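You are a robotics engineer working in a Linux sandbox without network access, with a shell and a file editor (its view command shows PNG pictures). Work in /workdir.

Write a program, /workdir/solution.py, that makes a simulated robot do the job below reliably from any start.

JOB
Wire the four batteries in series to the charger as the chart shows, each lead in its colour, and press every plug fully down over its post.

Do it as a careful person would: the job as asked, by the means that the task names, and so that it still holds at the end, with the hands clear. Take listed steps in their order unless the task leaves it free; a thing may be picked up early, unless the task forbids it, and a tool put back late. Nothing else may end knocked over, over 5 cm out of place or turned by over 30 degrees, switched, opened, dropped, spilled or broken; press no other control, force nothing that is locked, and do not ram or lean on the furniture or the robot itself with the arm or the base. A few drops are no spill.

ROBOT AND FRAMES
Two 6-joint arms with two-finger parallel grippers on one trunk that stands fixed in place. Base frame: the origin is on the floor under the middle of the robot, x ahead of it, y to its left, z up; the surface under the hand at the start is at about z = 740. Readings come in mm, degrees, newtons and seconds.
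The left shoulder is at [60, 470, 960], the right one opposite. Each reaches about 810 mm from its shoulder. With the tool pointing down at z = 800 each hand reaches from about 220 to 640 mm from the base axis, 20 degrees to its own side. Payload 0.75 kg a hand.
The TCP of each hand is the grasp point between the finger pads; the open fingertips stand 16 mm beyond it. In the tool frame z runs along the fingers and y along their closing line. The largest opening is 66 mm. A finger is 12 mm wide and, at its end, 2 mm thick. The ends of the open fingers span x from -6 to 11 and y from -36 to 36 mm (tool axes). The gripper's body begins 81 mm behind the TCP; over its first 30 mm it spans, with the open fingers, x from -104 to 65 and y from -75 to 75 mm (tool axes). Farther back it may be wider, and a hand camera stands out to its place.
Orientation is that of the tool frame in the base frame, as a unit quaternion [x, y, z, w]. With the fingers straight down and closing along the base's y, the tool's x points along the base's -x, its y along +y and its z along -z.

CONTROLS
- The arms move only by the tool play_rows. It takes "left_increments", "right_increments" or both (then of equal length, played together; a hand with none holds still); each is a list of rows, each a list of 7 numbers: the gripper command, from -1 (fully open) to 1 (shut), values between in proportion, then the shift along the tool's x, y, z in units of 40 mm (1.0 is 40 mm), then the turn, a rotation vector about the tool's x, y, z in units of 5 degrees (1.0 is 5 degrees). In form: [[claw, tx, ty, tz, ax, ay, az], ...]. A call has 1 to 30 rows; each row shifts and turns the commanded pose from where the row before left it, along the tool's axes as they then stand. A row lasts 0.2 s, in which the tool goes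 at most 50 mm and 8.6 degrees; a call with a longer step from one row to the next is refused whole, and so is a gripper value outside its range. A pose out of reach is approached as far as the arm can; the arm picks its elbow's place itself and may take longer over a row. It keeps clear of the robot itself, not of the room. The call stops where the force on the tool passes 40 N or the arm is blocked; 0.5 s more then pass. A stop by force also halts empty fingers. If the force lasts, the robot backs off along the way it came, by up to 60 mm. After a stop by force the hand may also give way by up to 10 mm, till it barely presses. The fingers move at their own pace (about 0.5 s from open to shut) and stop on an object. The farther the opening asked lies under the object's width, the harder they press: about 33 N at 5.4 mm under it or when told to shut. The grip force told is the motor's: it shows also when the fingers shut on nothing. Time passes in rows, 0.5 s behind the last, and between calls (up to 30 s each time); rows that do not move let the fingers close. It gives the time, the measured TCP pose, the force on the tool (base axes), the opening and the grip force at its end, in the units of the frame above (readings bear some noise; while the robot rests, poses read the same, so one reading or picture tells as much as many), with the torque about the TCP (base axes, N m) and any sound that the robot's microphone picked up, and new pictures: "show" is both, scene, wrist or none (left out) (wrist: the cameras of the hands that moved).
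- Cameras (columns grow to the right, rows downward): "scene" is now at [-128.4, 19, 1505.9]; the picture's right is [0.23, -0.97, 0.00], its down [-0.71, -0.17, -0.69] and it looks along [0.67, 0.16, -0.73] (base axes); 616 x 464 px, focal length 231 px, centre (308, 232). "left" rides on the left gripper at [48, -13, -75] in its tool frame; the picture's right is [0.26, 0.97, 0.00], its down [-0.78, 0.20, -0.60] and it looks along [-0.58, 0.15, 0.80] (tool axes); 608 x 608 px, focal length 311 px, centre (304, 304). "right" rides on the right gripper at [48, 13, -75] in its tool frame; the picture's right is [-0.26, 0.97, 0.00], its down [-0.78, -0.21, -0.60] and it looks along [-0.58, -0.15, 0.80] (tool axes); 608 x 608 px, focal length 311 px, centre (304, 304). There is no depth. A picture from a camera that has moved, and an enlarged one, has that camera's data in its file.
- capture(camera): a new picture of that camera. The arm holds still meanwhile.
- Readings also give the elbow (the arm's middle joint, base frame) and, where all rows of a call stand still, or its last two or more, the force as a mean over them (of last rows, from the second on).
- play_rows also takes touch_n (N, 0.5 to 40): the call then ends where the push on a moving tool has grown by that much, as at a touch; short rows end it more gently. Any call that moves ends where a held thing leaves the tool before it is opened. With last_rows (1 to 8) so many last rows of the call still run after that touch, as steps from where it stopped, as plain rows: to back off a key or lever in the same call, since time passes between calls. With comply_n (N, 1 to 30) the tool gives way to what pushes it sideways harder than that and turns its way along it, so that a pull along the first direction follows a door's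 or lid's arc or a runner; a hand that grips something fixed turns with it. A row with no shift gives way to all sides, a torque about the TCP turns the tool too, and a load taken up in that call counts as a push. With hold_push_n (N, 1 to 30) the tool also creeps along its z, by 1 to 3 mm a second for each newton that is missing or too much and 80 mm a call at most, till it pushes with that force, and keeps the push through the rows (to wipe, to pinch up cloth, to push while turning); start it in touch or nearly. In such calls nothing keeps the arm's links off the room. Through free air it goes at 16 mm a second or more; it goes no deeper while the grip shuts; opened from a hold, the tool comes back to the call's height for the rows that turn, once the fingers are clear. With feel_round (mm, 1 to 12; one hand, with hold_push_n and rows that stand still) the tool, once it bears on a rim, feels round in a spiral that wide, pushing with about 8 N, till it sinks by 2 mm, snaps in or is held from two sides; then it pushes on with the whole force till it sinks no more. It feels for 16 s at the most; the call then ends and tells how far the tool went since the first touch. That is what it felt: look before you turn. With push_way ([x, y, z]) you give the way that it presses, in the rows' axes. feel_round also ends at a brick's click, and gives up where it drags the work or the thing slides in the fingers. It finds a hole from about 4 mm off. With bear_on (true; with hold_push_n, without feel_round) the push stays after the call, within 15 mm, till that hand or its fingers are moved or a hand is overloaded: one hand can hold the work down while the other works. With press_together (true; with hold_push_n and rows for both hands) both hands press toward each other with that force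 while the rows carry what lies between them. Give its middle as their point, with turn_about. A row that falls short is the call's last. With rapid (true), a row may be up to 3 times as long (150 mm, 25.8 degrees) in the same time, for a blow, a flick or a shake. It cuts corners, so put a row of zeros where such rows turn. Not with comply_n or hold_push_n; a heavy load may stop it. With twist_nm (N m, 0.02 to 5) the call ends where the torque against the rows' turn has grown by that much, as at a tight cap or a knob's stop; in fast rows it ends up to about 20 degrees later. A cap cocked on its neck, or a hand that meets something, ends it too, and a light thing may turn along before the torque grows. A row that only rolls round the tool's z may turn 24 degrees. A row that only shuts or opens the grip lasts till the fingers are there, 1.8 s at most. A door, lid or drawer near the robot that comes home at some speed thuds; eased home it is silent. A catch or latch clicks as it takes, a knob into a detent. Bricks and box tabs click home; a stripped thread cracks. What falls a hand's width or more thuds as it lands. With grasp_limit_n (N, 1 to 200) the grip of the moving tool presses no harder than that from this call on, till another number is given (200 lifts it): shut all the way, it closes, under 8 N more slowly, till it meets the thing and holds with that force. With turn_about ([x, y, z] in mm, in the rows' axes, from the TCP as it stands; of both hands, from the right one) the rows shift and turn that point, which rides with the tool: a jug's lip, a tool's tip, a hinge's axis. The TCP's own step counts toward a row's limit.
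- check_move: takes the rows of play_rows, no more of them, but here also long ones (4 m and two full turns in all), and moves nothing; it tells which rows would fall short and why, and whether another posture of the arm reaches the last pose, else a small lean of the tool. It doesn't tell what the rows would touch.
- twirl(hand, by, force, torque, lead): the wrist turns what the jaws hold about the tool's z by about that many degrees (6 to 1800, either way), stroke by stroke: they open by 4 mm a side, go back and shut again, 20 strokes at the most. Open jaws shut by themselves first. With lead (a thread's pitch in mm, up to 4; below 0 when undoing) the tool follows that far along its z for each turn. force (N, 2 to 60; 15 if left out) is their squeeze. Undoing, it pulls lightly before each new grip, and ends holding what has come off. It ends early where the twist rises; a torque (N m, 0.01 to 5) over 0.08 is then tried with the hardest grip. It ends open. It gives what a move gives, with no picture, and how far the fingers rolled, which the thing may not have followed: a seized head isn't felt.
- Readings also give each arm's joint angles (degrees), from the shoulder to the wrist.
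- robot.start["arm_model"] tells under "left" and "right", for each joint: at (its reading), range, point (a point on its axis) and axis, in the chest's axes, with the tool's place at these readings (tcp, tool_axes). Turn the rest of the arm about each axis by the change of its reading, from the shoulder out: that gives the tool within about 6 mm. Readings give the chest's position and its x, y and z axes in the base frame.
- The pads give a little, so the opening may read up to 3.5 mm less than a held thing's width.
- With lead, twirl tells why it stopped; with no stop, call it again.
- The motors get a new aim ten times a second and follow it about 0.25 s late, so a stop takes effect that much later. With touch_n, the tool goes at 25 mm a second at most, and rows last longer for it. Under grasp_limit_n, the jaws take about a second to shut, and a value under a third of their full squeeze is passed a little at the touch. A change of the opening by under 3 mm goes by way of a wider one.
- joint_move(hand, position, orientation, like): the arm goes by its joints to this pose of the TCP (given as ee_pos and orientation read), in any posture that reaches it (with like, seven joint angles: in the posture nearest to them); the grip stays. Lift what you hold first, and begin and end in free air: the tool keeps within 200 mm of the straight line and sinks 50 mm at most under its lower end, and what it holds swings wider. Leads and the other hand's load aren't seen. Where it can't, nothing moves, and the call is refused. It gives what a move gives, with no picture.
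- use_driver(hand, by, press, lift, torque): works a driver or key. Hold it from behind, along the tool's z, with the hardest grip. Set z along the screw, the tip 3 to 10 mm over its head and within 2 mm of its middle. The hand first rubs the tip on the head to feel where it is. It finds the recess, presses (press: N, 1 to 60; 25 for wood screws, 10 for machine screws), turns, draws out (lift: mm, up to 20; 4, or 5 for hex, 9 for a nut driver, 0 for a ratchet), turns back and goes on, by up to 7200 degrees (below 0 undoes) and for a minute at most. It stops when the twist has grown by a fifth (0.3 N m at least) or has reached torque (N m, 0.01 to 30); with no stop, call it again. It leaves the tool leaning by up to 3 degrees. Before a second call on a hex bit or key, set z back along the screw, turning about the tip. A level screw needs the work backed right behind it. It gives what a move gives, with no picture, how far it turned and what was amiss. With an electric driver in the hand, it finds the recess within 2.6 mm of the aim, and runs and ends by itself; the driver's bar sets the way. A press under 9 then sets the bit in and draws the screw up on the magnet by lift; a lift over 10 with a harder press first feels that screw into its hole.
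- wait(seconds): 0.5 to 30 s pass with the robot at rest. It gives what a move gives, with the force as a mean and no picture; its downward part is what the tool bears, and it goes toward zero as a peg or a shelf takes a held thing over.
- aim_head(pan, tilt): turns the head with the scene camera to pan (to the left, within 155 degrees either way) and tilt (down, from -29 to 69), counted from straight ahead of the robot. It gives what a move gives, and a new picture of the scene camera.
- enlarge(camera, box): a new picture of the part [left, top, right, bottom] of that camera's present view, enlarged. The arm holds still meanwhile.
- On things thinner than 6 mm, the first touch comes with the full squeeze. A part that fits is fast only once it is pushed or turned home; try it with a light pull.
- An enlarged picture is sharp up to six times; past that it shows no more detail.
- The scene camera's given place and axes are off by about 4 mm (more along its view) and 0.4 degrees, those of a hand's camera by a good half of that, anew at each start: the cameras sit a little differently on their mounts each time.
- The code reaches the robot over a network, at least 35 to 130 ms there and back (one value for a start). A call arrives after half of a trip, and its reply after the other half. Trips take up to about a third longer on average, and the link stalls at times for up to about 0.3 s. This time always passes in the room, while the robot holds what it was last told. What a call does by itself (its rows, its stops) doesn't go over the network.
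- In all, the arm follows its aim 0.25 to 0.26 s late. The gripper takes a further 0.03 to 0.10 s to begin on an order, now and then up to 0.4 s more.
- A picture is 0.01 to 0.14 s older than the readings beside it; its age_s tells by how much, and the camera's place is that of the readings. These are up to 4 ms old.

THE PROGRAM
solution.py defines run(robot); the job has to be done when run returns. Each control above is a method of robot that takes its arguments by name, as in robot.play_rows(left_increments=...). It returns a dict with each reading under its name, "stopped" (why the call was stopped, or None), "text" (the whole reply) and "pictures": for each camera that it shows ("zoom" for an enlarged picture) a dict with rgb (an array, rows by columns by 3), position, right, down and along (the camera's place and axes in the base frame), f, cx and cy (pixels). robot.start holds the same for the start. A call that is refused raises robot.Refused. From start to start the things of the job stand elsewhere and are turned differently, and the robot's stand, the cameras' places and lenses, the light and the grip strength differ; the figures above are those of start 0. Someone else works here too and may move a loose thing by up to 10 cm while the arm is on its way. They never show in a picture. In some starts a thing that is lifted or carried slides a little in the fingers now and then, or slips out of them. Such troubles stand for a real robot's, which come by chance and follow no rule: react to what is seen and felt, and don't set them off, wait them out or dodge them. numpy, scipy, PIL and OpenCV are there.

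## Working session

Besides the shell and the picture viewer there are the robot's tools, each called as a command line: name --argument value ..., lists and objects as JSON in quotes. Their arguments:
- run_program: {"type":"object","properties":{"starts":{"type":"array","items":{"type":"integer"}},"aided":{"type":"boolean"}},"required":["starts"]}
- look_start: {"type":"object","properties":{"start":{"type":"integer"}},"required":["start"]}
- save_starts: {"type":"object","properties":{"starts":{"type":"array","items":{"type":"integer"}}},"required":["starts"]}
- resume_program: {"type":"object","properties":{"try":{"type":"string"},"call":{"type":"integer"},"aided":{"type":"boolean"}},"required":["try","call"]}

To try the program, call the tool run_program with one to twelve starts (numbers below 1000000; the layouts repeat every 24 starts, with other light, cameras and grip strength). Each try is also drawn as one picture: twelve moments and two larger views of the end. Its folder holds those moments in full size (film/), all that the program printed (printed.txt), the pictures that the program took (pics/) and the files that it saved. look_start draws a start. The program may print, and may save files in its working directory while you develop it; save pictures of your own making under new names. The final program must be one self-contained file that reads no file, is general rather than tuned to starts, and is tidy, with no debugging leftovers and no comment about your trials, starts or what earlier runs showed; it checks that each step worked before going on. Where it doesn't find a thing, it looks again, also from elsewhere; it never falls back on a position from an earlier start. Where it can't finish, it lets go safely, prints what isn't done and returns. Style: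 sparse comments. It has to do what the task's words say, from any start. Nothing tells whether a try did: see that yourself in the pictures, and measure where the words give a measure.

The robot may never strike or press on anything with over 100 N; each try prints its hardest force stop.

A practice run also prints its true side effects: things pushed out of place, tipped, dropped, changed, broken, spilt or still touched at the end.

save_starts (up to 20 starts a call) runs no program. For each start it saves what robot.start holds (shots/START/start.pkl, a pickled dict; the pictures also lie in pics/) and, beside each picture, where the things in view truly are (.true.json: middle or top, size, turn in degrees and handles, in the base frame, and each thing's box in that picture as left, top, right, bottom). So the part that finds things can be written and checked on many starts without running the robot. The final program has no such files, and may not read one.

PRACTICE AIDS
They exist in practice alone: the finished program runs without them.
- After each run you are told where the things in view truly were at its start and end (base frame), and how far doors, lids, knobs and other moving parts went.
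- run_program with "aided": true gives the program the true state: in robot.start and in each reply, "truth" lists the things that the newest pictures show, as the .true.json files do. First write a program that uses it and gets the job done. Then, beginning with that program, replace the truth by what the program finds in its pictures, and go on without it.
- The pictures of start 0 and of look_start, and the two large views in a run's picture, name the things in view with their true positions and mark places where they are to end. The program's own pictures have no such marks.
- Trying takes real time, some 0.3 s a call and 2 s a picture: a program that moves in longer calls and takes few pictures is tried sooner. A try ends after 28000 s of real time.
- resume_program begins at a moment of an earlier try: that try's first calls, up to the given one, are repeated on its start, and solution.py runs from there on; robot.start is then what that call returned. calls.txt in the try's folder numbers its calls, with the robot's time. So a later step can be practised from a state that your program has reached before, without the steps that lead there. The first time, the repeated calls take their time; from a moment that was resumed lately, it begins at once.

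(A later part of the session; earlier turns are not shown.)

```bash
cd /workdir && cat vis.py dev.py model.py
```

```text
from itertools import combinations

import cv2
import numpy as np
from scipy.spatial.transform import Rotation as Rot

# ---------------------------------------------------------------- geometry (mm, degrees, 4x4 poses)

UP = np.array([0.0, 0.0, 1.0])


def norm(v):
    return np.linalg.norm(v, axis=-1)


def unit(v):
    v = np.asarray(v, float)
    return v / (norm(v)[..., None] + 1e-12)


def ramp(x, lo, hi):
    return np.clip((x - lo) / (hi - lo), 0, 1)


def wrap(a):
    return (a + 180) % 360 - 180


def heading(v):
    return np.degrees(np.arctan2(v[..., 1], v[..., 0]))


def toward(azimuth):
    return turned(azimuth)[:3, 0]


def angle(a, b):
    return np.degrees(np.arccos(np.clip(unit(a) @ unit(b), -1, 1)))


def frame(R=np.eye(3), p=(0, 0, 0)):
    T = np.eye(4)
    T[:3, :3], T[:3, 3] = R, p
    return T


def turned(azimuth, p=(0, 0, 0), back=0.0):
    return frame(Rot.from_euler('ZY', [azimuth, -back], degrees=True).as_matrix(), p)


def ori(azimuth=0.0, tilt=0.0):
    """The tool pointing down, its tip swung by tilt toward azimuth."""
    return Rot.from_euler('ZY', [azimuth, 180 - tilt], degrees=True).as_matrix()


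def swing(a, b):
    return Rot.from_rotvec(unit(np.cross(a, b)) * angle(a, b), degrees=True).as_matrix()


def inv(T):
    return frame(T[:3, :3].T, -T[:3, :3].T @ T[:3, 3])


def apply(T, P):
    return np.asarray(P, float) @ T[:3, :3].T + T[:3, 3]


def shifted(T, d):
    return frame(T[:3, :3], T[:3, 3] + d)


def between(A, B, t):
    turn = Rot.from_matrix(A[:3, :3].T @ B[:3, :3]).as_rotvec()
    return frame(A[:3, :3] @ Rot.from_rotvec(turn * t).as_matrix(), A[:3, 3] + (B[:3, 3] - A[:3, 3]) * t)


def gap(A, B):
    return norm(A[:3, 3] - B[:3, 3]), np.degrees(Rot.from_matrix(A[:3, :3].T @ B[:3, :3]).magnitude())


def lathe(profile, n=36):
    around = np.arange(n) * 2 * np.pi / n
    return np.array([[r * np.cos(a), r * np.sin(a), z] for r, z in profile for a in around])


def box(x0, x1, y0, y1, z0, z1):
    return np.array([[x, y, z] for x in (x0, x1) for y in (y0, y1) for z in (z0, z1)], float)


def bevelled(a, b, z0, z1, c):
    return np.vstack([box(c - a, a - c, c - b, b - c, z0, z1), box(-a, a, c - b, b - c, z0 + c, z1 - c),
                      box(c - a, a - c, -b, b, z0 + c, z1 - c)])


def lattice(x0, x1, y0, y1, z0, z1, step=26):
    axes = [np.linspace(a, b, int(np.ceil((b - a) / step)) + 1) for a, b in ((x0, x1), (y0, y1), (z0, z1))]
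    return np.stack(np.meshgrid(*axes), -1).reshape(-1, 3)


# ---------------------------------------------------------------- fitting shapes to pictures

class View:
    """A white-balanced picture with its camera."""

    def __init__(self, pic):
        R = Rot.from_matrix(np.column_stack([pic['right'], pic['down'], pic['along']])).as_matrix()
        self.T = frame(R, pic['position'])
        self.f = float(pic['f'])
        self.c = np.array([pic['cx'], pic['cy']], float) - 0.5
        rgb = np.asarray(pic['rgb'])[:, :, :3].astype(np.float32)
        self.h, self.w = rgb.shape[:2]
        px = rgb[::4, ::4].reshape(-1, 3)
        hi, lo = px.max(1), px.min(1)
        pale = px[(hi - lo < 0.38 * hi) & (hi > 0.55 * np.percentile(hi, 90))]
        grey = np.median(pale, 0) if len(pale) > 50 else np.full(3, 150.0)
        self.rgb = rgb / grey.astype(np.float32)
        self.hidden = np.zeros((self.h, self.w), np.uint8)
        r, g, b = cv2.split(cv2.GaussianBlur(self.rgb, (0, 0), 0.7))
        hi = np.maximum(np.maximum(r, g), b)
        level = hi + 0.08
        sat = (hi - np.minimum(np.minimum(r, g), b)) / level
        self.map = {
            'green': ramp((g - np.maximum(r, b)) / level, 0.10, 0.30),
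            'red': ramp((r - np.maximum(g, b)) / level, 0.32, 0.50),
            'yellow': ramp((np.minimum(r, g) - b) / level, 0.22, 0.42) * ramp((r - g) / level, -0.15, -0.05),
            'black': ramp(hi, 0.50, 0.32) * ramp(sat, 0.38, 0.22),
            'grey': ramp(hi, 0.36, 0.52) * ramp(sat, 0.42, 0.22)}

    @property
    def eye(self):
        return self.T[:3, 3]

    def project(self, P):
        Q = (P - self.eye) @ self.T[:3, :3]
        return Q[..., :2] / np.maximum(Q[..., 2:], 1.0) * self.f + self.c

    def scale(self, p):
        return self.f / max((p - self.eye) @ self.T[:3, 2], 1.0)

    def ray(self, uv):
        d = (np.asarray(uv, float) - self.c) / self.f
        return unit(np.concatenate([d, np.ones_like(d[..., :1])], -1) @ self.T[:3, :3].T)

    def on_plane(self, uv, z):
        d = self.ray(uv)
        return self.eye + d * (z - self.eye[2]) / d[..., 2:]

    def mask(self, *bodies, grow=0):
        mask = np.zeros_like(self.hidden)
        for P in bodies:
            P = P[(P - self.eye) @ self.T[:3, 2] > 4]
            if len(P) > 2:
                hull = cv2.convexHull(np.clip(self.project(P) * 4, -2e4, 2e4).astype(np.int32))
                cv2.fillConvexPoly(mask, hull, 1, shift=2)
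                if grow:
                    cv2.polylines(mask, [hull], True, 1, 2 * grow, shift=2)
        return mask


def sample(img, uv):
    uv = uv.astype(np.float32)
    return cv2.remap(img, uv[..., 0], uv[..., 1], cv2.INTER_LINEAR, borderMode=cv2.BORDER_REPLICATE)


def outline(view, P, spacing=3.0):
    """Points on the silhouette of the convex body P, and their outward normals in the picture."""
    if ((P - view.eye) @ view.T[:3, 2]).min() < 15:
        return np.zeros((0, 3)), np.zeros((0, 2))
    uv = view.project(P)
    this = cv2.convexHull(uv.astype(np.float32), returnPoints=False)[:, 0]
    following = np.roll(this, -1)
    edge = uv[following] - uv[this]
    length = norm(edge) + 1e-9
    ends = np.cumsum(length)
    n = int(np.clip(ends[-1] / spacing, 8, 300))
    s = (np.arange(n) + 0.5) * ends[-1] / n
    k = np.searchsorted(ends, s)
    t = (1 - (ends[k] - s) / length[k])[:, None]
    points = P[this[k]] * (1 - t) + P[following[k]] * t
    normals = unit(edge[k][:, ::-1] * [1, -1])
    return points, normals * np.sign(np.sum(normals * (view.project(points) - uv[this].mean(0)), 1))[:, None]


def find_edges(view, uv, normals, inside, outside, reach):
    """Offset along each normal to the nearest step out of the inside colour, and its strength."""
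    steps = np.arange(-reach - 4, reach + 5)
    grid = uv[:, None] + steps[None, :, None] * normals[:, None]

    def fall(colour):
        m = sample(view.map[colour], grid)
        return (m[:, 1:-7] + m[:, 2:-6] + m[:, 3:-5] - m[:, 5:-3] - m[:, 6:-2] - m[:, 7:-1]) / 3

    score = np.minimum(fall(inside), -fall(outside)) if outside else fall(inside)
    blocked = sample(view.hidden, grid)
    score *= (blocked[:, 1:-7] == 0) & (blocked[:, 7:-1] == 0)
    offsets = steps[4:-4]
    best = np.argmax(score * (1 - 0.4 * (offsets / (reach + 1)) ** 2), 1)
    at = uv + offsets[best][:, None] * normals
    fine = np.arange(-3, 3.01, 0.5)
    profile = sample(view.rgb, at[:, None] + fine[None, :, None] * normals[:, None])
    slope = np.einsum('nkc,nc->nk', np.diff(profile, axis=1), profile[:, -1] - profile[:, 0])
    slope = np.maximum(slope, 0) ** 2 + 1e-12
    shift = slope @ (fine[:-1] + 0.25) / slope.sum(1)
    return offsets[best] + shift, ramp(score[np.arange(len(uv)), best], 0.3, 0.6)


def match(view, parts, T, pivot, reach, joined):
    """Edge offsets along the model's outline, their weights, and how they change with its pose."""
    found = [np.zeros((0, 8))]
    bodies = [apply(T, part[0]) for part in parts]
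    for body, (_, inside, outside) in zip(bodies, parts):
        points, normals = outline(view, body)
        uv = view.project(points)
        keep = (uv > 4).all(1) & (uv < [view.w - 5, view.h - 5]).all(1)
        if keep.any():
            keep &= sample(view.hidden, uv[None])[0] == 0
        for other in bodies if joined else ():
            if other is not body:
                hull = cv2.convexHull(view.project(other).astype(np.float32))
                keep &= np.array([cv2.pointPolygonTest(hull, tuple(p), True) < -1.5 for p in uv], bool)
        if keep.any():
            points, normals = points[keep], normals[keep]
            offset, weight = find_edges(view, uv[keep], normals, inside, outside, reach)
            q = (points - view.eye) @ view.T[:3, :3]
            push = np.column_stack([normals, -np.sum(normals * q[:, :2], 1) / q[:, 2]]) * view.f / q[:, 2:]
            push = push @ view.T[:3, :3].T
            found.append(np.column_stack([push, np.cross(points - pivot, push), offset, weight]))
    found = np.vstack(found)
    return found[:, :6], found[:, 6], found[:, 7]


def fit(views, parts, poses, slack, reaches, pivot=(0, 0, 0), starts=None, joined=False):
    """Move a model till its outline lies on the edges in the pictures.

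    It has one orientation, but a place of its own in each view. slack is how far (mm, degrees) it may
    be from the given poses. Returns the new poses and, for each view, the points matched and looked for.
    """
    n = len(views)
    now = list(starts or poses)
    prior = np.diag(np.append(np.full(3 * n, slack[0]), np.radians(np.ones(3) * slack[1])) ** -2.0)
    for reach in reaches:
        centres = [apply(T, pivot) for T in now]
        terms = [match(view, parts, T, c, reach, joined) for view, T, c in zip(views, now, centres)]
        J = np.vstack([np.hstack([np.kron(np.eye(n)[i], t[0][:, :3]), t[0][:, 3:]]) for i, t in enumerate(terms)])
        offset, weight = (np.concatenate([t[k] for t in terms]) for k in (1, 2))
        drift = np.concatenate([c - apply(T, pivot) for c, T in zip(centres, poses)]
                               + [Rot.from_matrix(now[0][:3, :3] @ poses[0][:3, :3].T).as_rotvec()])
        step = np.zeros(3 * n + 3)
        for width in reach / np.arange(1, 5):
            trust = weight / (1 + ((offset - J @ step) / max(width, 0.6)) ** 2) ** 2
            step = np.linalg.solve(J.T @ (J * trust[:, None]) + prior, J.T @ (trust * offset) - prior @ drift)
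        R = Rot.from_rotvec(step[-3:]).as_matrix()
        now = [frame(R, c + d - R @ c) @ T for T, c, d in zip(now, centres, step.reshape(-1, 3))]
    hits = np.split(weight * np.exp(-(offset - J @ step) ** 2), np.cumsum([len(t[1]) for t in terms])[:-1])
    return now, np.array([[h.sum(), len(h)] for h in hits])


def align(view, parts, T, span):
    """Turn T about the camera to where, within span pixels, its edges match best."""
    size, pad = 2 * span + 1, 2 * span + 8
    soft = {name: np.pad(cv2.GaussianBlur(view.map[name], (0, 0), 1.5) * (view.hidden == 0), pad)
            for name in {name for part in parts for name in part[1:] if name}}

    def window(name, p):
        x, y = np.round(p).astype(int) + pad - span
        return soft[name][y:y + size, x:x + size]

    score, spots = np.zeros((size, size), np.float32), []
    for P, inside, outside in parts:
        points, normals = outline(view, apply(T, P), 5)
        for p, n in zip(view.project(points), 3 * normals):
            if -span < p[0] < view.w + span and -span < p[1] < view.h + span:
                score += window(inside, p - n) * (window(outside, p + n) if outside else 1 - window(inside, p + n))
                spots.append(p)
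    if not spots:
        return T
    k = np.arange(-span, span + 1) / span
    score *= 1 - 0.15 * (k[:, None] ** 2 + k[None] ** 2)
    y, x = np.unravel_index(score.argmax(), score.shape)
    middle = np.median(spots, 0)
    R = swing(view.ray(middle), view.ray(middle + [x - span, y - span]))
    return frame(R, view.eye - R @ view.eye) @ T


DEBUG = 1
STEPS = 18
import time
np.set_printoptions(precision=1, suppress=True, linewidth=220)
LOG = open('log.txt', 'w')
def log(*a):
    print('%5.0f' % time.process_time(), *a, file=LOG, flush=True)
def desc(T): return 'p%s tilt %.0f boot %.0f/%.0f' % (T[:3, 3], angle(T[:3, 2], UP), heading(T[:3, 0]), 90 - angle(T[:3, 0], UP))

# ---------------------------------------------------------------- the things

TABLE = 740.0
EDGE = 280.0  # x of the table's front edge
TOP = 93.0  # battery lids above the table
SEAT = TOP + 17  # middle of a plug that is home
SPAN = 220.0  # a stretched lead, from plug to plug

# The rack's frame: origin on the table under its middle, x to the rear, y to the left.
BATTERIES = (142.5, 47.5, -47.5, -142.5)
POSTS = {'charger +': (0.0, 235.0), 'charger -': (0.0, -235.0),
         **{f'{n} {sign}': (x, y) for n, y in enumerate(BATTERIES, 1) for sign, x in (('-', -42.0), ('+', 42.0))}}

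# The chart, from right to left so that no lead arches over a post still to be used; nearer post first.
CHART = [('black', 'charger -', '4 -'), ('yellow', '3 -', '4 +'), ('yellow', '2 -', '3 +'),
         ('yellow', '1 -', '2 +'), ('red', 'charger +', '1 +')]

BLOCKS = np.array([[-56, 56, -177, 177, 0, TOP], [-10, 10, -205, 205, 0, TOP + 5], [-23, 23, 214, 256, 0, TOP],
                   [-23, 23, -256, -214, 0, TOP], [110, 260, -125, 125, 0, 85], [-66, 66, -190, 190, 0, 19],
                   [-72, 72, -276, 276, 0, 4]])


def rack_parts():
    """Convex parts of the rack, each with its colour and the colour around it."""
    post = lathe([(4.96, 2), (4.96, 13.9), (4.35, 15.3), (2.9, 15.95)], 24)
    collar = lathe([(12.4, 0), (12.4, 1.95)])
    marks = (box(-40.5, -35.8, -28.4, -18.8, 0, 0), box(37.8, 48, -24.9, -22.5, 0, 0),
             box(41.7, 44.1, -28.9, -18.6, 0, 0), box(-55.4, -55.4, -17.1, 17.1, -62.4, -27.9),
             box(-9.2, 8.4, -34, 34, 2.9, 3.6))
    parts = [(post + [x, y, TOP], 'grey', None) for x, y in POSTS.values()]
    for y in BATTERIES:
        lid = np.array([0, y, TOP])
        parts += [(collar + lid + [-42, 0, 0], 'black', 'green'), (collar + lid + [42, 0, 0], 'red', 'green'),
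                  (bevelled(55.5, 34.35, -25, 0, 1.8) + lid, 'green', None)]
        parts += [(mark + lid, 'grey', 'green') for mark in marks]
    return parts + [(box(-22.5, -22.5, -244, -226, TOP - 30.1, TOP - 21.5), 'grey', 'black')]


RACK = rack_parts()

# A plug's frame: origin in its middle, z to its top, x along the boot where the cable leaves it.
PLUG = lathe([(10.4, -15), (11, -14.2), (11, 13.2), (10.5, 14.5), (9.2, 15)])
BOOT = lathe([(4.7, 9), (3.0, 20.5)], 16)[:, [2, 0, 1]] - [0, 0, 3]

FINGER = np.array([[x, y, 15.67] for x in (-4.8, 5.16) for y in (0.05, 1.64)]
                  + [[x, y, -32] for x in (-21.19, 15.28) for y in (4.41, 20.81)])
FINGER_ROOT = np.array([[x, y, z] for x, z in ((-28, -50), (22, -48), (20, -62), (-20, -62)) for y in (5.5, 32)])


def fingers(width, shape=FINGER):
    return [(shape + [0, width / 2, 0]) * [1, side, 1] for side in (1, -1)]


def plug_parts(colour):
    return [(PLUG, colour, None), (BOOT, colour, None)]


def seat(post, boot=0.0):
    return turned(boot, (*POSTS[post], SEAT))


def resting_height(plug):
    return TABLE + 15 * abs(plug[2, 2]) + 11 * norm(plug[:2, 2])
```

```bash
cd /workdir && cat see.py
```

```text
# ---------------------------------------------------------------- finding the rack, plugs and leads

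def find_rack(view):
    """The rack's pose in a view of the whole bench, or None."""
    v, u = np.nonzero(view.map['green'] > 0.5)
    P = view.on_plane(np.column_stack([u, v]), TABLE + TOP)
    P = P[(P[:, 0] < 700) & (abs(P[:, 1]) < 400)]
    if len(P) < 500:
        return None
    near = P[P[:, 0] < np.percentile(P[:, 0], 60)]
    T = turned(-np.degrees(np.arctan(np.polyfit(near[:, 1], near[:, 0], 1)[0])),
               (np.median(P[:, 0]) + 25, np.mean(np.percentile(near[:, 1], (2, 98))), TABLE))
    T = align(view, RACK, T, 45)
    (T,), score = fit([view], RACK, [T], (20, 3), (14, 10, 8, 5, 3, 2, 2), (0, 0, TOP))
    return T if score[0, 0] > 0.2 * score[0, 1] else None


def blobs(view, colour, radius, allowed):
    """Middles of the patches of a colour that are as thick as a plug, whose radius is given in pixels."""
    mask = ((view.map[colour] > 0.5) & (view.hidden == 0)).astype(np.uint8)
    _, labels, stats, _ = cv2.connectedComponentsWithStats(1 - mask, connectivity=4)
    mask |= (stats[:, cv2.CC_STAT_AREA] < 1.2 * radius ** 2)[labels]
    depth = cv2.distanceTransform(mask, cv2.DIST_L2, 5)
    weight = cv2.GaussianBlur(depth, (0, 0), 0.4 * radius) * (depth > 0.62 * radius) * allowed
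    spots = []
    while weight.max() > 0 and len(spots) < 16:
        v, u = np.unravel_index(weight.argmax(), weight.shape)
        if depth[v, u] < 1.7 * radius:
            spots.append(np.array([u, v], float))
        cv2.circle(weight, (int(u), int(v)), int(1.6 * depth[v, u]) + 1, 0, -1)
    return spots


def blotchiness(view, T):
    """Near 0 where the shading is even along the plug's side and over its end, as it should be."""
    eye = apply(inv(T), view.eye)
    sides = heading(eye) + np.arange(-60, 61, 12)
    lines = [np.linspace((0, 0, -13), (0, 0, 13), 14) + 11 * toward(a) for a in sides]
    if abs(eye[2]) > 15 + 0.15 * norm(eye):
        lines += [lathe([(r, np.copysign(15, eye[2]))], 14) for r in (8.8, 8, 7.2)]
    uv = view.project(apply(T, np.array(lines)))
    light = np.where(sample(view.hidden, uv) == 0, sample(view.rgb, uv).sum(-1), np.nan)
    light = light[np.isfinite(light).sum(1) > 4]
    if not len(light):
        return 1.0
    spread = np.nanmean(abs(light - np.nanmedian(light))) + 0.01
    return np.nanmean(abs(light - np.nanmedian(light, 1)[:, None])) / spread


def fit_plug(views, centres, colour):
    """Poses of a plug that may lie any way up near the given centres, and the share of its outline seen."""
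    def refined(parts, R, places, reaches):
        poses, score = fit(views, parts, [frame(R, p) for p in centres], (8, 40), reaches,
                           starts=[frame(R, p) for p in places], joined=True)
        return np.mean(score[:, 0] / (score[:, 1] + 6)), poses, np.sum(score @ [1, -0.5])

    def coloured(poses, P):
        total = 0
        for view, T in zip(views, poses):
            uv = view.project(apply(T, P))
            told = sample(view.hidden | view.mask(apply(T, PLUG), grow=1), uv) == 0
            total = total + np.where(told, sample(view.map[colour], uv), 0.7).mean(1)
        return total

    parts = plug_parts(colour)
    reach = int(np.clip(4 * views[-1].scale(centres[-1]), 5, 14))
    leans = [(0, 0)] + [(a, 45) for a in range(0, 360, 60)] + [(a, 90) for a in range(0, 180, 45)]
    bodies = [refined(parts[:1], turned(a, back=b)[:3, :3], centres, (reach, reach // 2, 3, 2)) for a, b in leans]
    bodies.sort(key=lambda body: -body[0])
    around = np.arange(0, 360, 10)
    cables = np.array([apply(turned(a), [[x, 0, -3] for x in range(13, 31, 2)]) for a in around])
    tried, results = [], []
    for share, poses, _ in bodies:
        axis = poses[0][:3, 2]
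        if share < 0.7 * bodies[0][0] or len(tried) == 3 or any(abs(axis @ a) > 0.96 for a in tried):
            continue
        tried.append(axis)
        for flip in (0, 180):
            turn = [T @ turned(0, back=flip) for T in poses]
            if turn[0][2, 2] < -0.6:
                continue
            votes = coloured(turn, cables)
            for _ in range(3):
                a = around[votes.argmax()]
                votes[abs(wrap(around - a)) < 35] = 0
                R = (turn[0] @ turned(a))[:3, :3]
                results.append(refined(parts, R, [T[:3, 3] for T in poses], (4, 3, 2, 2)))
    if not results:
        return bodies[0][1], 0.0

    def merit(result):
        _, poses, edges = result
        uneven = np.mean([blotchiness(view, T) for view, T in zip(views, poses)])
        return edges * (1 - 0.4 * uneven + 0.03 * poses[0][2, 2] + 0.06 * (poses[0][2, 2] > 0.98))

    share, poses, _ = max(results, key=merit)
    return poses, share


def arch(A, B):
    """A smooth curve of the cable's length from plug A to plug B."""
    a, b = apply(A, (21, 0, -3)), apply(B, (21, 0, -3))
    t = np.linspace(0, 1, 37)[:, None]
    curves = [(1 - t) ** 3 * a + 3 * t * (1 - t) ** 2 * (a + k * A[:3, 0]) + 3 * t * t * (1 - t) * (b + k * B[:3, 0])
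              + t ** 3 * b for k in range(30, 170, 10)]
    return min(curves, key=lambda P: abs(norm(np.diff(P, axis=0)).sum() - (SPAN - 42)))


def trace(view, colour, A, B):
    """The best way for a cable from plug A to plug B through the picture, and the share of it in colour."""
    curve = arch(A, B)
    uv = view.project(curve)
    normals = unit(np.gradient(uv, axis=0))[:, ::-1] * [1, -1]
    aside = np.arange(-40, 41) * view.scale(curve[0])
    grid = uv[:, None] + aside[None, :, None] * normals[:, None]
    seen = sample(cv2.GaussianBlur(view.map[colour], (0, 0), 1.0), grid)
    jump = np.subtract.outer(np.arange(81), np.arange(81))
    total, back = -0.1 * (np.arange(81) - 40.0) ** 2, []
    for row in seen[1:]:
        options = total[None] - 0.012 * jump ** 2
        back.append(options.argmax(1))
        total = options.max(1) + row
    path = [np.argmax(total - 0.1 * (np.arange(81) - 40.0) ** 2)]
    for came in back[::-1]:
        path.insert(0, came[path[0]])
    rows = np.arange(len(uv))
    way = grid[rows, path]
    length = norm(np.diff(view.on_plane(way, curve[:, 2:]), axis=0)).sum()
    steps = np.diff(curve, axis=0)
    bend = np.max(norm(np.diff(unit(steps), axis=0)) / norm(steps[1:]))
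    return way, seen[rows, path].mean() - ramp(abs(length - (SPAN - 42)), 25, 100) - 0.4 * ramp(bend, 0.08, 0.3)


class Plug:
    def __init__(self, colour, pose, post=None):
        self.colour, self.pose, self.post = colour, pose, post
        self.firm = False  # seen to be fully down on its post
        self.mate = None  # the plug at the cable's other end
        self.way = self.cable = None  # the cable in the picture and on the table
        self.sights = []  # views of the plug, each with where its middle is in it

    @property
    def at(self):
        return self.pose[:3, 3]

    def balls(self):
        """Spheres (x, y, z, radius) that fill the plug and its boot."""
        spheres = ((0, 0, 4, 15), (0, 0, -4, 15), (19, 0, -3, 4), (29, 0, -3, 3))
        return [np.append(apply(self.pose, s[:3]), s[3]) for s in spheres]


def standing_proud(view, plug):
    """How far above its seat a plug on a post stands, or None if it is not there."""
    core = view.mask(apply(plug.pose, lathe([(4, -12), (4, 8)]))) > view.hidden
    if core.any() and view.map[plug.colour][core].mean() < 0.55:
        return None
    reach = int(np.clip(4 * view.scale(plug.at), 4, 14))
    (seen,), score = fit([view], plug_parts(plug.colour), [plug.pose], (4, 2), (reach, reach // 2, 3, 2, 2), joined=True)
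    ray = unit(plug.at - view.eye)
    across = UP - 0.94 * ray[2] * ray
    log('   proud', plug.post, '%.1f' % (across @ (seen[:3, 3] - plug.at) / across[2]), seen[:3, 3] - plug.at, score[0], 'core %.2f' % view.map[plug.colour][core].mean())
    return across @ (seen[:3, 3] - plug.at) / across[2]


def loose_plugs(view, rack, colour, most):
    """The plugs of a colour that lie on the table."""
    P = view.on_plane(np.dstack(np.meshgrid(np.arange(view.w), np.arange(view.h))), TABLE + 15)
    allowed = (P[..., 0] > 255) & (P[..., 0] < rack[0, 3] + 90) & (abs(P[..., 1]) < 620)
    view.hidden = view.mask(*(apply(rack, box(*block)) for block in BLOCKS[:5]), grow=2)
    found = []
    for spot in blobs(view, colour, 11 * view.scale(np.array([400, 0, TABLE])), allowed):
        (pose,), share = fit_plug([view], [view.on_plane(spot, TABLE + 15)], colour)
        pose[:3, 3] = view.on_plane(view.project(pose[:3, 3]), resting_height(pose))
        found.append((share, Plug(colour, pose)))
        found[-1][1].sights = [(view, pose[:3, 3].copy())]
    plugs = []
    for share, plug in sorted(found, key=lambda f: -f[0]):
        if share > 0.35 and all(norm(plug.at - other.at) > 17 for other in plugs):
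            plugs.append(plug)
            plug.share = share
    return plugs[:most]


def pair_up(view, plugs):
    """Give each plug the mate that its cable leads to."""
    links = {(a, b): trace(view, a.colour, a.pose, b.pose) for a, b in combinations(plugs, 2)
             if a.colour == b.colour and not (a.post and b.post) and norm(a.at - b.at) < SPAN + 20}

    def best(rest):
        if len(rest) < 2:
            return 0, []
        options = [best(rest[1:])]
        for b in rest[1:]:
            if (rest[0], b) in links:
                total, pairs = best([p for p in rest[1:] if p is not b])
                options.append((total + links[rest[0], b][1] + 1.5, pairs + [(rest[0], b)]))
        return max(options, key=lambda option: option[0])

    for a, b in best(plugs)[1]:
        a.mate, b.mate = b, a
        a.way, b.way = links[a, b][0], links[a, b][0][::-1]
        a.cable = b.cable = view.on_plane(a.way, TABLE + 5)


def lies_under(view, a, b):
    """Whether the lead of plug a passes under that of plug b."""
    def fine(way):
        return np.column_stack([np.interp(np.arange(0, len(way) - 1, 0.2), np.arange(len(way)), c) for c in way.T])

    mine, theirs = fine(a.way), fine(b.way)
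    apart = norm(mine[:, None] - theirs[None])
    close = apart.min(1) < 2.0
    if not close.any():
        return False
    i = np.nonzero(close)[0]
    j = apart[i].argmin(1)
    if a.colour == b.colour:
        # A cable is highest next to its plugs.
        return np.minimum(j, len(theirs) - j).min() < np.minimum(i, len(mine) - i).min()
    spots = (mine[i] + theirs[j])[None] / 2
    return sample(view.map[b.colour], spots).mean() > sample(view.map[a.colour], spots).mean()
```

```bash
cd /workdir && cat kin.py arm.py
```

```text
# ---------------------------------------------------------------- the arms

class Chain:
    """Waist, shoulder, elbow and a ball wrist; angles in degrees."""

    def __init__(self, model, chest):
        points = np.array(model['point'], float)
        self.shoulder = apply(chest, points[1])
        self.upper = norm(points[3] - points[1])
        self.fore = norm(points[5] - points[3])
        self.hand = norm(np.array(model['tcp']) - points[5])

    def forward(self, q):
        upper = Rot.from_euler('ZY', q[:2], degrees=True).as_matrix()
        fore = Rot.from_euler('ZY', [q[0], q[1] + q[2]], degrees=True).as_matrix()
        R = fore @ Rot.from_euler('ZYZ', q[3:], degrees=True).as_matrix()
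        return frame(R, self.shoulder + self.upper * upper[:, 2] + self.fore * fore[:, 2] + self.hand * R[:, 2])

    def solve(self, T):
        w = T[..., :3, 3] - self.hand * T[..., :3, 2] - self.shoulder
        waist = np.arctan2(w[..., 1], w[..., 0])
        d = norm(w)
        elbow = np.arccos(np.clip((d * d - self.upper ** 2 - self.fore ** 2) / (2 * self.upper * self.fore), -1, 1))
        shoulder = np.arccos(w[..., 2] / d) - np.arctan2(self.fore * np.sin(elbow), self.upper + self.fore * np.cos(elbow))
        back = Rot.from_euler('ZY', np.stack([waist, shoulder + elbow], -1).reshape(-1, 2)).inv().as_matrix()
        M = back.reshape(T[..., :3, :3].shape) @ T[..., :3, :3]
        return np.degrees(np.stack([waist, shoulder, elbow, np.arctan2(M[..., 1, 2], M[..., 0, 2]),
                                    np.arccos(np.clip(M[..., 2, 2], -1, 1)), np.arctan2(M[..., 2, 1], -M[..., 2, 0])], -1))

    def margin(self, T, offsets):
        """Degrees left to the nearest joint limit, or the like for a stretched arm."""
        q = self.solve(T) - offsets
        spare = self.upper + self.fore - norm(T[..., :3, 3] - self.hand * T[..., :3, 2] - self.shoulder)
        left = np.minimum(q - [-110, -60, 4, -120, 14, -171], [110, 80, 155, 120, 122, 171] - q)
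        left = np.maximum(left, left / [1, 1, 1, 12, 3, 1])  # two of these limits only keep off the straight wrist
        return np.minimum(left.min(-1), (spare - 8) / 2.5)


class Retry(Exception):
    """A step did not work out: let go, look again and plan anew."""


class Arm:
    """One arm. Goals are poses of its fingers in the world as the head camera sees it."""

    def __init__(self, robot, side):
        self.robot, self.side, self.reply = robot, side, robot.start
        chest = frame(np.array(self.reply['chest axes']).T, self.reply['chest position'])
        self.chain = Chain(self.reply['arm_model'][side], chest)
        self.rest = frame(ori(), (380, 560 if side == 'left' else -560, 1010))
        self.command = self.reading
        self.claw = -1.0
        # Offsets of the six joints, of the arm's foot and of the hand's camera; learnt from seeing the rack.
        self.error, self.doubt = np.zeros(12), np.diag([1, 0.4, 0.5, 3.5, 1, 1.5, 5, 5, 3, 1.5, 1.5, 1.5]) ** 2
        self.learnt_at = None
        self.local = np.eye(4)  # what the last look adds to that
        self.tips = frame(p=(2.8, 0, 0.9))  # the fingers as the hand's camera sees them, in the tool's frame
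        self.camera = inv(self.reading) @ View(self.reply['pictures'][side]).T
        # How far each joint trails its command when falling and when rising; learnt on the way.
        self.lag = np.array([[-0.15, -1.3, -0.35, -0.3, -0.4, -0.1], [0.15, 0.4, 0.5, 0.3, 0.2, 0.1]])
        self.held = None  # the pose of a plug in the fingers
        self.trail = []  # the way that it has been carried

    @property
    def reading(self):
        return frame(Rot.from_quat(self.reply[self.side + '_orientation']).as_matrix(), self.reply[self.side + '_ee_pos'])

    @property
    def hand(self):
        return self.true(self.reading) @ self.tips

    @property
    def width(self):
        return self.reply[self.side + '_width']

    @property
    def force(self):
        return np.array(self.reply[self.side + '_ft_force'])

    def modelled(self, q, error):
        return frame(p=error[6:9]) @ self.chain.forward(q + error[:6]) @ frame(p=error[9:])

    def true(self, reading):
        return self.local @ self.modelled(self.chain.solve(reading), self.error)

    def flange(self, hands):
        return frame(p=-self.error[6:9]) @ inv(self.local) @ hands @ inv(frame(p=self.error[9:]) @ self.tips)

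    def joints(self, hands):
        return self.chain.solve(self.flange(hands)) - self.error[:6]

    def margin(self, hands):
        return self.chain.margin(self.flange(hands), self.error[:6])

    def learn(self, reading, seen):
        """Take in where the tool truly was at a reading, unless that is beyond belief."""
        def miss(error):
            T = self.modelled(q, error)
            return np.append(seen[:3, 3] - T[:3, 3], Rot.from_matrix(seen[:3, :3] @ T[:3, :3].T).as_rotvec(degrees=True))

        q = self.chain.solve(reading)
        off = miss(self.error)
        H = np.column_stack([off - miss(self.error + d) for d in np.eye(12)])
        surprise = np.linalg.inv(H @ self.doubt @ H.T + np.diag([2, 2, 2, 0.6, 0.6, 0.6]) ** 2)
        log('   CAL', self.side, q.round(), off, '%.0f' % (off @ surprise @ off), self.error)
        if off @ surprise @ off > 120:
            return False
        if self.learnt_at is None or abs(q - self.learnt_at).max() > 8:
            gain = self.doubt @ H.T @ surprise
            self.error, self.doubt, self.learnt_at = self.error + gain @ off, self.doubt - gain @ H @ self.doubt, q
        self.local = seen @ inv(self.modelled(q, self.error))
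        return True

    def shift(self, d):
        self.local = shifted(self.local, d)

    def winding(self, hands):
        """How far the hand is turned about the vertical, whole turns of the joints counted."""
        q = self.joints(hands)
        rough = q[..., 0] - q[..., 5]
        return rough + wrap(heading(hands[..., :3, 1]) - 90 - rough)

    def play(self, poses, show=None):
        rows, last = [], self.command
        for T in poses:
            shift, turn = gap(last, T)
            n = int(max(shift / 45, turn / 8)) + 1
            for S in [between(last, T, (i + 1) / n) for i in range(n)]:
                D = inv(last) @ S
                row = [self.claw, *D[:3, 3] / 40, *Rot.from_matrix(D[:3, :3]).as_rotvec(degrees=True) / 5]
                rows.append([float(x) for x in row])
                last = S
        self.command = last
        for i in range(0, len(rows), 30):
            extra = {'show': show} if show else {}
            self.reply = self.robot.play_rows(**{self.side + '_increments': rows[i:i + 30]}, **extra)
            if self.reply['stopped'] or 'out of reach' in self.reply['text']:
                self.command = self.reading
                raise Retry(f"the {self.side} arm stopped: {self.reply['stopped'] or 'out of reach'}")
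        if self.held is not None and self.width < 12:
            raise Retry('the plug slipped out of the fingers')

    def move(self, *goals, step=20.0):
        """Straight lines through the goals, with each joint led by as much as its friction holds it back."""
        path = [self.hand]
        for goal in goals:
            shift, turn = gap(path[-1], goal)
            n = int(max(shift / step, turn / 6.5)) + 1
            path += [between(path[-1], goal, (i + 1) / n) for i in range(n)]
        path = np.array(path)
        margins, joints = self.margin(path), self.joints(path)
        if margins.min() < 1: log('   margin', margins.min(), joints[margins.argmin()].round())
        if margins.min() < min(margins[0], 0) - 2.5 or abs(np.diff(joints, axis=0)).max() > 90:
            raise Retry(f'the {self.side} arm cannot go that way')
        small = len(goals) == 1 and shift < 8
        mark = joints[0]
        lead = self.chain.solve(self.command) - mark
        poses, run = [], np.zeros(6)
        for q in joints[1:]:
            d = q - mark
            want = np.where(d > 0, self.lag[1], self.lag[0])
            if small:
                want = np.where(d > 0, np.maximum(want, lead), np.minimum(want, lead))
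            lead = lead + (want - lead) * ramp(abs(d), 0.03, 0.15)
            run = np.where(abs(d) > 0.1, np.where(d * run > 0, run + d, d), run)
            mark = np.where(abs(d) > 0.1, q, mark)
            poses.append(self.chain.forward(q + lead))
        if self.held is not None:
            self.trail += goals
        self.play(poses + poses[-1:])
        now = self.chain.solve(self.reading)
        for j in np.nonzero((abs(run) > 2) | (abs(run) > 0.3) & ((now - joints[0]) * run > 0.1))[0]:
            way = int(run[j] > 0)
            self.lag[way, j] += 0.5 * np.clip(q[j] + lead[j] - now[j] - self.lag[way, j], -1, 1)
        if gap(self.hand, goal)[0] > 12: log('   TRAILS', self.hand[:3, 3] - goal[:3, 3], self.force)

    def nudge(self, d, rows=2):
        """Shift the command alone, to press or pull."""
        self.play([shifted(self.command, d * (i + 1) / rows) for i in range(rows)])

    def sweep(self, start, goal, track=None):
        """Poses from start to goal, turning as the joints would so that none runs into its limit."""
        q0, q1 = self.joints(start), self.joints(goal)
        n = int(max(abs(q1 - q0).max() / 5.5, gap(start, goal)[0] / 35)) + 2
        poses = []
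        for t in np.arange(1, n + 1) / n:
            T = self.local @ self.modelled(q0 + (q1 - q0) * t, self.error) @ self.tips
            poses.append(frame(T[:3, :3], track(t) if track else between(start, goal, t)[:3, 3]))
        return poses

    def within_reach(self, T):
        """T, drawn toward the shoulder as far as need be."""
        back = unit((self.chain.shoulder - T[:3, 3]) * [1, 1, 0])
        tries = np.array([shifted(T, back * d) for d in range(0, 200, 10)])
        return tries[np.argmax(self.margin(tries) > 1)]

    def travel(self, goal):
        """Up, across above everything on the bench, and down to the goal."""
        shift, turn = gap(self.hand, goal)
        if shift < 45 and turn < 25:
            return self.move(goal)
        self.local = np.eye(4)
        start, end = (self.within_reach(shifted(T, UP * max(TABLE + 215 - T[2, 3], 0))) for T in (self.hand, goal))
        self.move(start, *self.sweep(start, end), goal, step=40)

    def park(self):
        if gap(self.hand, self.rest)[0] > 50:
            self.travel(self.rest)

    def grip(self, claw):
        self.claw = claw
        self.play([self.command] * 4)

    def view(self, picture):
        view = View(picture)
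        view.reading = self.reading
        view.T = self.true(self.reading) @ self.camera
        shapes = fingers(self.width) + fingers(self.width, np.vstack([FINGER[4:], FINGER_ROOT]))
        view.hidden = view.mask(*(apply(self.hand, P) for P in shapes), grow=2)
        return view

    def look(self):
        self.play([self.command], show='wrist')
        return self.view(self.reply['pictures'][self.side])

    def find_fingers(self, picture):
        view = View(picture)
        view.T = self.camera
        parts = [(P, 'black', None) for P in fingers(self.width)]
        (tips,), score = fit([view], parts, [self.tips], (3, 0.2), (12, 8, 5, 3, 2), view.eye,
                             [align(view, parts, self.tips, 35)])
        log('   tips', self.side, tips[:3, 3], score)
        if score[0, 0] < 0.3 * score[0, 1]:
            return False
        self.tips = tips
        return True

    def find_rack(self, view, rack, span, pivot=(0, 0, TOP)):
        """Correct the arm's idea of the world by where the rack is seen."""
        start = align(view, RACK, rack, span) if span else rack
        (seen,), score = fit([view], RACK, [rack], (10, 2.5), (14, 10, 8, 5, 3, 2, 2), pivot, [start])
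        log('   rack', self.side, apply(seen, pivot) - apply(rack, pivot), Rot.from_matrix(seen[:3, :3] @ rack[:3, :3].T).as_rotvec(degrees=True), score)
        if score[0, 0] < 60 or not self.learn(view.reading, rack @ inv(seen) @ view.T @ inv(self.camera)):
            return False
        view.T = rack @ inv(seen) @ view.T
        return True
```

```bash
cd /workdir && cat plan.py
```

```text
# ---------------------------------------------------------------- planning

def grips():
    """Ways to hold a plug, as the fingers' frame in the plug's, and the cost of each.

    Third comes how the plug leans, with each grip, when it is set down on the table.
    """
    frames, costs, leans = [], [], []
    for azimuth in range(0, 360, 10):
        aside = abs(wrap(2 * azimuth)) / 2
        # With the boot under a finger only the plug's top can be held.
        height, depth, cost = (3, 7, (aside / 40) ** 2) if aside <= 30 else (9, 11, 3)
        for tilt in range(-50, 66, 5):
            R = ori(azimuth, tilt)
            frames.append(frame(R, UP * height - depth * R[:, 2]))
            costs.append(cost + min(((tilt - 30) / 22) ** 2, 2 + abs(tilt - 30) / 30))
            lean = np.clip(tilt - np.clip(tilt, -22, 35), -22, 22)
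            leans.append(frame(Rot.from_rotvec(lean * R[:, 1], degrees=True).as_matrix(), UP * (1 + abs(lean) / 7)))
    return np.array(frames), np.array(costs), np.array(leans)


GRIPS, GRIP_COST, LEANS = grips()
AROUND = np.arange(-180, 180, 10)
OPEN, OPEN_CLAW = 46.0, -0.4
LANDING = 235.0  # this far from a post the free plug of a lead is set down,
LAID = 168.0  # and to this distance it is drawn, where it can stand upright
HANG = 270.0  # a plug this high above the table has its mate hanging free
TIPS = np.vstack([P[:4] * (1 - t) + P[4:] * t for P in fingers(OPEN) + fingers(21) for t in (0, 0.3)])
BODY = np.vstack([P[:4] * (1 - t) + P[4:] * t for P in fingers(OPEN) for t in (0.65, 1)] + fingers(OPEN, FINGER_ROOT)
                 + [lattice(-15, 15, -75, 75, -77, -77), lattice(35, 65, -30, 30, -79, -79),
                    lattice(65, 65, -30, 30, -110, -110), lattice(-115, -60, -21, 21, -95, -95),
                    lattice(-115, -115, -21, 21, -135, -135)])


def yaw(T):
    """Which way a plug's boot would point if it were stood up."""
    return heading(swing(T[:3, 2], UP) @ T[:3, 0])


class Plan:
    """One pick and place: to a post, or to a spot on the table. goal is the plug's pose at the end."""

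    def __init__(self, cost, arm, plug, grip, goal, post=None):
        self.cost, self.arm, self.plug, self.grip, self.goal, self.post = cost, arm, plug, grip, goal, post


def cheapest(plans):
    return min(plans, key=lambda plan: plan.cost, default=Plan(np.inf, None, None, None, None))


class Planner:
    def __init__(self, arms, rack):
        self.arms, self.rack = arms, rack
        self.plugs, self.tables = [], {}

    def update(self, plugs):
        if [p for p in plugs if p.post] != [p for p in self.plugs if p.post]:
            self.tables = {}
        self.plugs = plugs

    def post(self, name):
        return apply(self.rack, (*POSTS[name], SEAT))

    def room(self, P, plugs=(), blocks=BLOCKS):
        """Distance of points from the table, the rack and the plugs."""
        Q = apply(inv(self.rack), P).astype(np.float32)
        d = Q[..., 2].copy()
        for block in blocks.astype(np.float32):
            d = np.minimum(d, norm(np.maximum(np.maximum(block[::2] - Q, Q - block[1::2]), 0)))
        for plug in plugs:
            for ball in plug.balls():
                d = np.minimum(d, norm(P - ball[:3]) - ball[3])
        return d

    def risk(self, arm, hands, plugs):
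        """Cost of hand poses: it grows near joint limits and near things."""
        margin = arm.margin(hands)
        ok = margin > 0
        cost = np.where(ok, 3 * ramp(margin, 14, 0) ** 2, np.inf)
        for P, least, enough in ((TIPS, 0.1, 5), (BODY, 4, 20)):
            T = hands[ok]
            if len(T):
                near = [p for p in plugs if norm(T[:, :3, 3] - p.at).min() < norm(P).max() + 50]
                d = self.room(P @ np.swapaxes(T[:, :3, :3], 1, 2) + T[:, None, :3, 3], near).min(1)
                cost[ok] += np.where(d > least, 4 * ramp(d, enough, least) ** 2, np.inf)
                ok = np.isfinite(cost)
        return cost

    def grasp(self, arm, pose, others, anchor=None):
        """Cost of each grip on a plug on the table, whose cable may rise to an anchor."""
        hands = pose @ GRIPS
        cost = GRIP_COST + self.risk(arm, hands, others)
        if anchor is not None:
            ok = np.isfinite(cost)
            cable = (arch(pose, anchor)[2:] - hands[ok, None, :3, 3]) @ hands[ok, :3, :3]
            cost[ok] += 4 * ramp(norm(cable[:, :, None] - BODY).min((1, 2)), 22, 10)
        return cost

    def take(self, arm, plug):
        """Cost of each grip on a plug where it lies; the one that the hand is ready for comes cheaper."""
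        hands = plug.pose @ GRIPS
        anchor = plug.mate.pose if plug.mate and plug.mate.post else None
        cost = self.grasp(arm, plug.pose, [p for p in self.plugs if p is not plug], anchor)
        cost[arm.margin(frame(p=UP * 50) @ hands) < 0] = np.inf
        if norm(arm.hand[:3, 3] - plug.at) < 110:
            cost -= 0.8 * ramp(np.einsum('nij,ij->n', hands[:, :3, :3], arm.hand[:3, :3]), 2.5, 3)
        return cost

    def put(self, arm, post):
        """Cost of holding a plug on a post, by the way its boot points and by grip, and the wrist's winding."""
        if (arm, post) not in self.tables:
            hands = np.array([turned(a, self.post(post)) for a in AROUND])[:, None] @ GRIPS[None]
            cost = self.risk(arm, hands, [p for p in self.plugs if p.post and p.post != post])
            cost[arm.margin(frame(p=UP * 50) @ hands) < 0] = np.inf
            ok = np.isfinite(cost)
            cameras = (hands[ok] @ inv(arm.tips) @ arm.camera)[:, None, :3, :]
            rays = apply(self.rack, lattice(-55, 55, -176, 176, TOP, TOP)) - UP * 25 - cameras[..., 3]
            in_view = np.sum(unit(rays) * cameras[..., 2], -1) > 0.72
            cost[ok] += 5 * ramp(np.sum(in_view * ramp(norm(rays), 330, 150), -1), 14, 2)
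            self.tables[arm, post] = cost, arm.winding(hands)
        return self.tables[arm, post]

    def closing(self, arm, pose, anchor, post):
        """Cost of bringing a lead's second plug from pose to a post, the first being home at anchor."""
        cost, winding = self.put(arm, post)
        before, after = heading(anchor[:3, 3] - pose[:3, 3]), heading(anchor[:3, 3] - self.post(post))
        bow = wrap(AROUND - after)
        natural = wrap(after - before) + bow - wrap(yaw(pose) - before)
        best_bow = np.clip(-wrap(yaw(anchor) - after - 180), -55, 55)
        # The wrist has to turn the way that does not wind the cable up.
        unwound = abs(winding - arm.winding(pose @ GRIPS) - natural[:, None]) < 150
        return np.where(unwound, cost + (((bow - best_bow) / 45) ** 2)[:, None], np.inf)

    def second(self, plug, post):
        plans = []
        for arm in self.arms:
            cost = self.take(arm, plug) + self.closing(arm, plug.pose, plug.mate.pose, post)
            a, g = np.unravel_index(cost.argmin(), cost.shape)
            plans.append(Plan(cost[a, g], arm, plug, GRIPS[g], turned(AROUND[a], self.post(post)), post))
        return cheapest(plans)

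    def outlook(self, post, other):
        """For each way that a lead may be laid from a post, the cost of taking its free plug on to the other."""
        if (post, other) not in self.tables:
            costs = np.full(len(AROUND), np.inf)
            arms = [arm for arm in self.arms if self.put(arm, other)[0].min() < 12]
            for i, a in enumerate(AROUND):
                anchor = turned(a, self.post(post))
                spot = np.append(apply(anchor, (LAID, 0, 0))[:2], TABLE + 15)
                if not arms or self.room(spot + UP * 70, (), BLOCKS[:5]) < 55 or spot[0] > self.rack[0, 3]:
                    continue
                pose = turned(a + 180, spot)
                costs[i] = min(np.min(self.grasp(arm, pose, [Plug(None, anchor)], anchor)
                                      + self.closing(arm, pose, anchor, other)) for arm in arms)
            beside = np.minimum(costs, 9)
            self.tables[post, other] = (2 * costs + np.roll(beside, 1) + np.roll(beside, -1)) / 4
        return self.tables[post, other]

    def clutter(self, P, plug):
        """Cost of laying a lead along the points P among the other loose leads."""
        others = [p for p in self.plugs if p not in (plug, plug.mate) and not p.post]
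        cost = 0.0
        if others:
            cost += 8 * ramp(min(norm((P - p.at)[:, :2]).min() for p in others), 65, 25) ** 2
            cables = [p.cable for p in others if p.mate]
            if cables:
                cost += 2.5 * ramp(norm((P[:, None] - np.vstack(cables))[..., :2]).min(), 28, 10)
        return cost + 20 * ramp(P[:, 0].min() - EDGE, 45, 10)

    def landing(self, post, azimuth):
        """How far from the post the free plug is set down: less than usual toward the table's edge."""
        return np.clip((self.post(post)[0] - EDGE - 45) / max(-toward(azimuth)[0], 0.1), LAID + 20, LANDING)

    def first(self, plug, post, other):
        here = self.post(post)
        draws = [np.outer(np.linspace(LAID, self.landing(post, a), 4), toward(a)) for a in AROUND]
        laying = self.outlook(post, other) + [self.clutter(here + P, plug) + (LANDING - norm(P[-1])) / 25 for P in draws]
        plans = []
        for arm in self.arms:
            if (arm, post, HANG) not in self.tables:
                high = np.array([turned(a, here + toward(a) * (LANDING - 50) + UP * (HANG - SEAT)) for a in AROUND])
                self.tables[arm, post, HANG] = 4 * ramp(arm.margin(high[:, None] @ GRIPS[None]), 2, -12)
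            stretch = self.tables[arm, post, HANG]
            cost = self.take(arm, plug) + self.put(arm, post)[0] + stretch + laying[:, None]
            a, g = np.unravel_index(cost.argmin(), cost.shape)
            plans.append(Plan(cost[a, g], arm, plug, GRIPS[g], turned(AROUND[a], here), post))
        return cheapest(plans)

    def stand(self, plug, other):
        """Stand a lead's free plug upright, where it can be taken on to the other post."""
        anchor, plans = plug.mate, []
        others = [p for p in self.plugs if p is not plug]
        for arm in self.arms:
            take = self.take(arm, plug)
            g = np.nonzero(take < 14)[0]
            for a, outlook in zip(AROUND, self.outlook(anchor.post, other)):
                astray = abs(wrap(a - yaw(anchor.pose)))
                if not len(g) or astray > 35 or outlook > 12:
                    continue
                spot = np.append((anchor.at + LAID * toward(a))[:2], TABLE + 15)
                for twist in (-20, 0, 20):
                    goals = turned(a + 180 + twist, spot) @ LEANS[g]
                    turn = abs(arm.joints(goals @ GRIPS[g]) - arm.joints(plug.pose @ GRIPS[g])).max(1)
                    cost = (take[g] + self.risk(arm, goals @ GRIPS[g], others) + 20 * ramp(turn, 110, 190) + outlook
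                            + self.clutter(spot[None], plug) + (astray / 25) ** 2 + abs(twist) / 20)
                    plans.append(Plan(cost.min(), arm, plug, GRIPS[g[cost.argmin()]], goals[cost.argmin()]))
        return cheapest(plans)

    def again(self, plug):
        """Press a plug on a post once more."""
        a = abs(wrap(AROUND - yaw(plug.pose))).argmin()
        costs = [GRIP_COST + self.put(arm, plug.post)[0][a] for arm in self.arms]
        return cheapest(Plan(cost.min(), arm, plug, GRIPS[cost.argmin()], plug.pose, plug.post)
                        for arm, cost in zip(self.arms, costs))

    def aside(self, plug, near):
        """Lay a lead out afresh, both plugs upright, on a free part of the table near a given point."""
        spots = []
        for x in range(320, 471, 25):
            for y in range(-450, 451, 50):
                for a in (-110, -90, -70, 70, 90, 110):
                    line = np.array([x, y, TABLE + 15]) + np.outer(np.linspace(0, SPAN, 12), toward(a))
                    cost = norm((line.mean(0) - near)[:2]) / 100 + 10 * ramp(self.room(line + UP * 60).min(), 70, 40)
                    spots.append((cost + 2 * self.clutter(line, plug), turned(a, line[0])))
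        spots = sorted(spots, key=lambda spot: spot[0])[:30]
        others = [p for p in self.plugs if p not in (plug, plug.mate)]
        plans = []
        for arm in self.arms:
            take = self.take(arm, plug)
            for cost, goal in spots:
                hands = goal @ LEANS @ GRIPS
                high = frame(p=goal[:3, 0] * (SPAN - 10) + UP * HANG) @ hands
                cost = cost + take + self.risk(arm, hands, others) + 4 * ramp(arm.margin(high), 2, -12)
                plans.append(Plan(cost.min(), arm, plug, GRIPS[cost.argmin()], goal @ LEANS[cost.argmin()]))
        return cheapest(plans)
```

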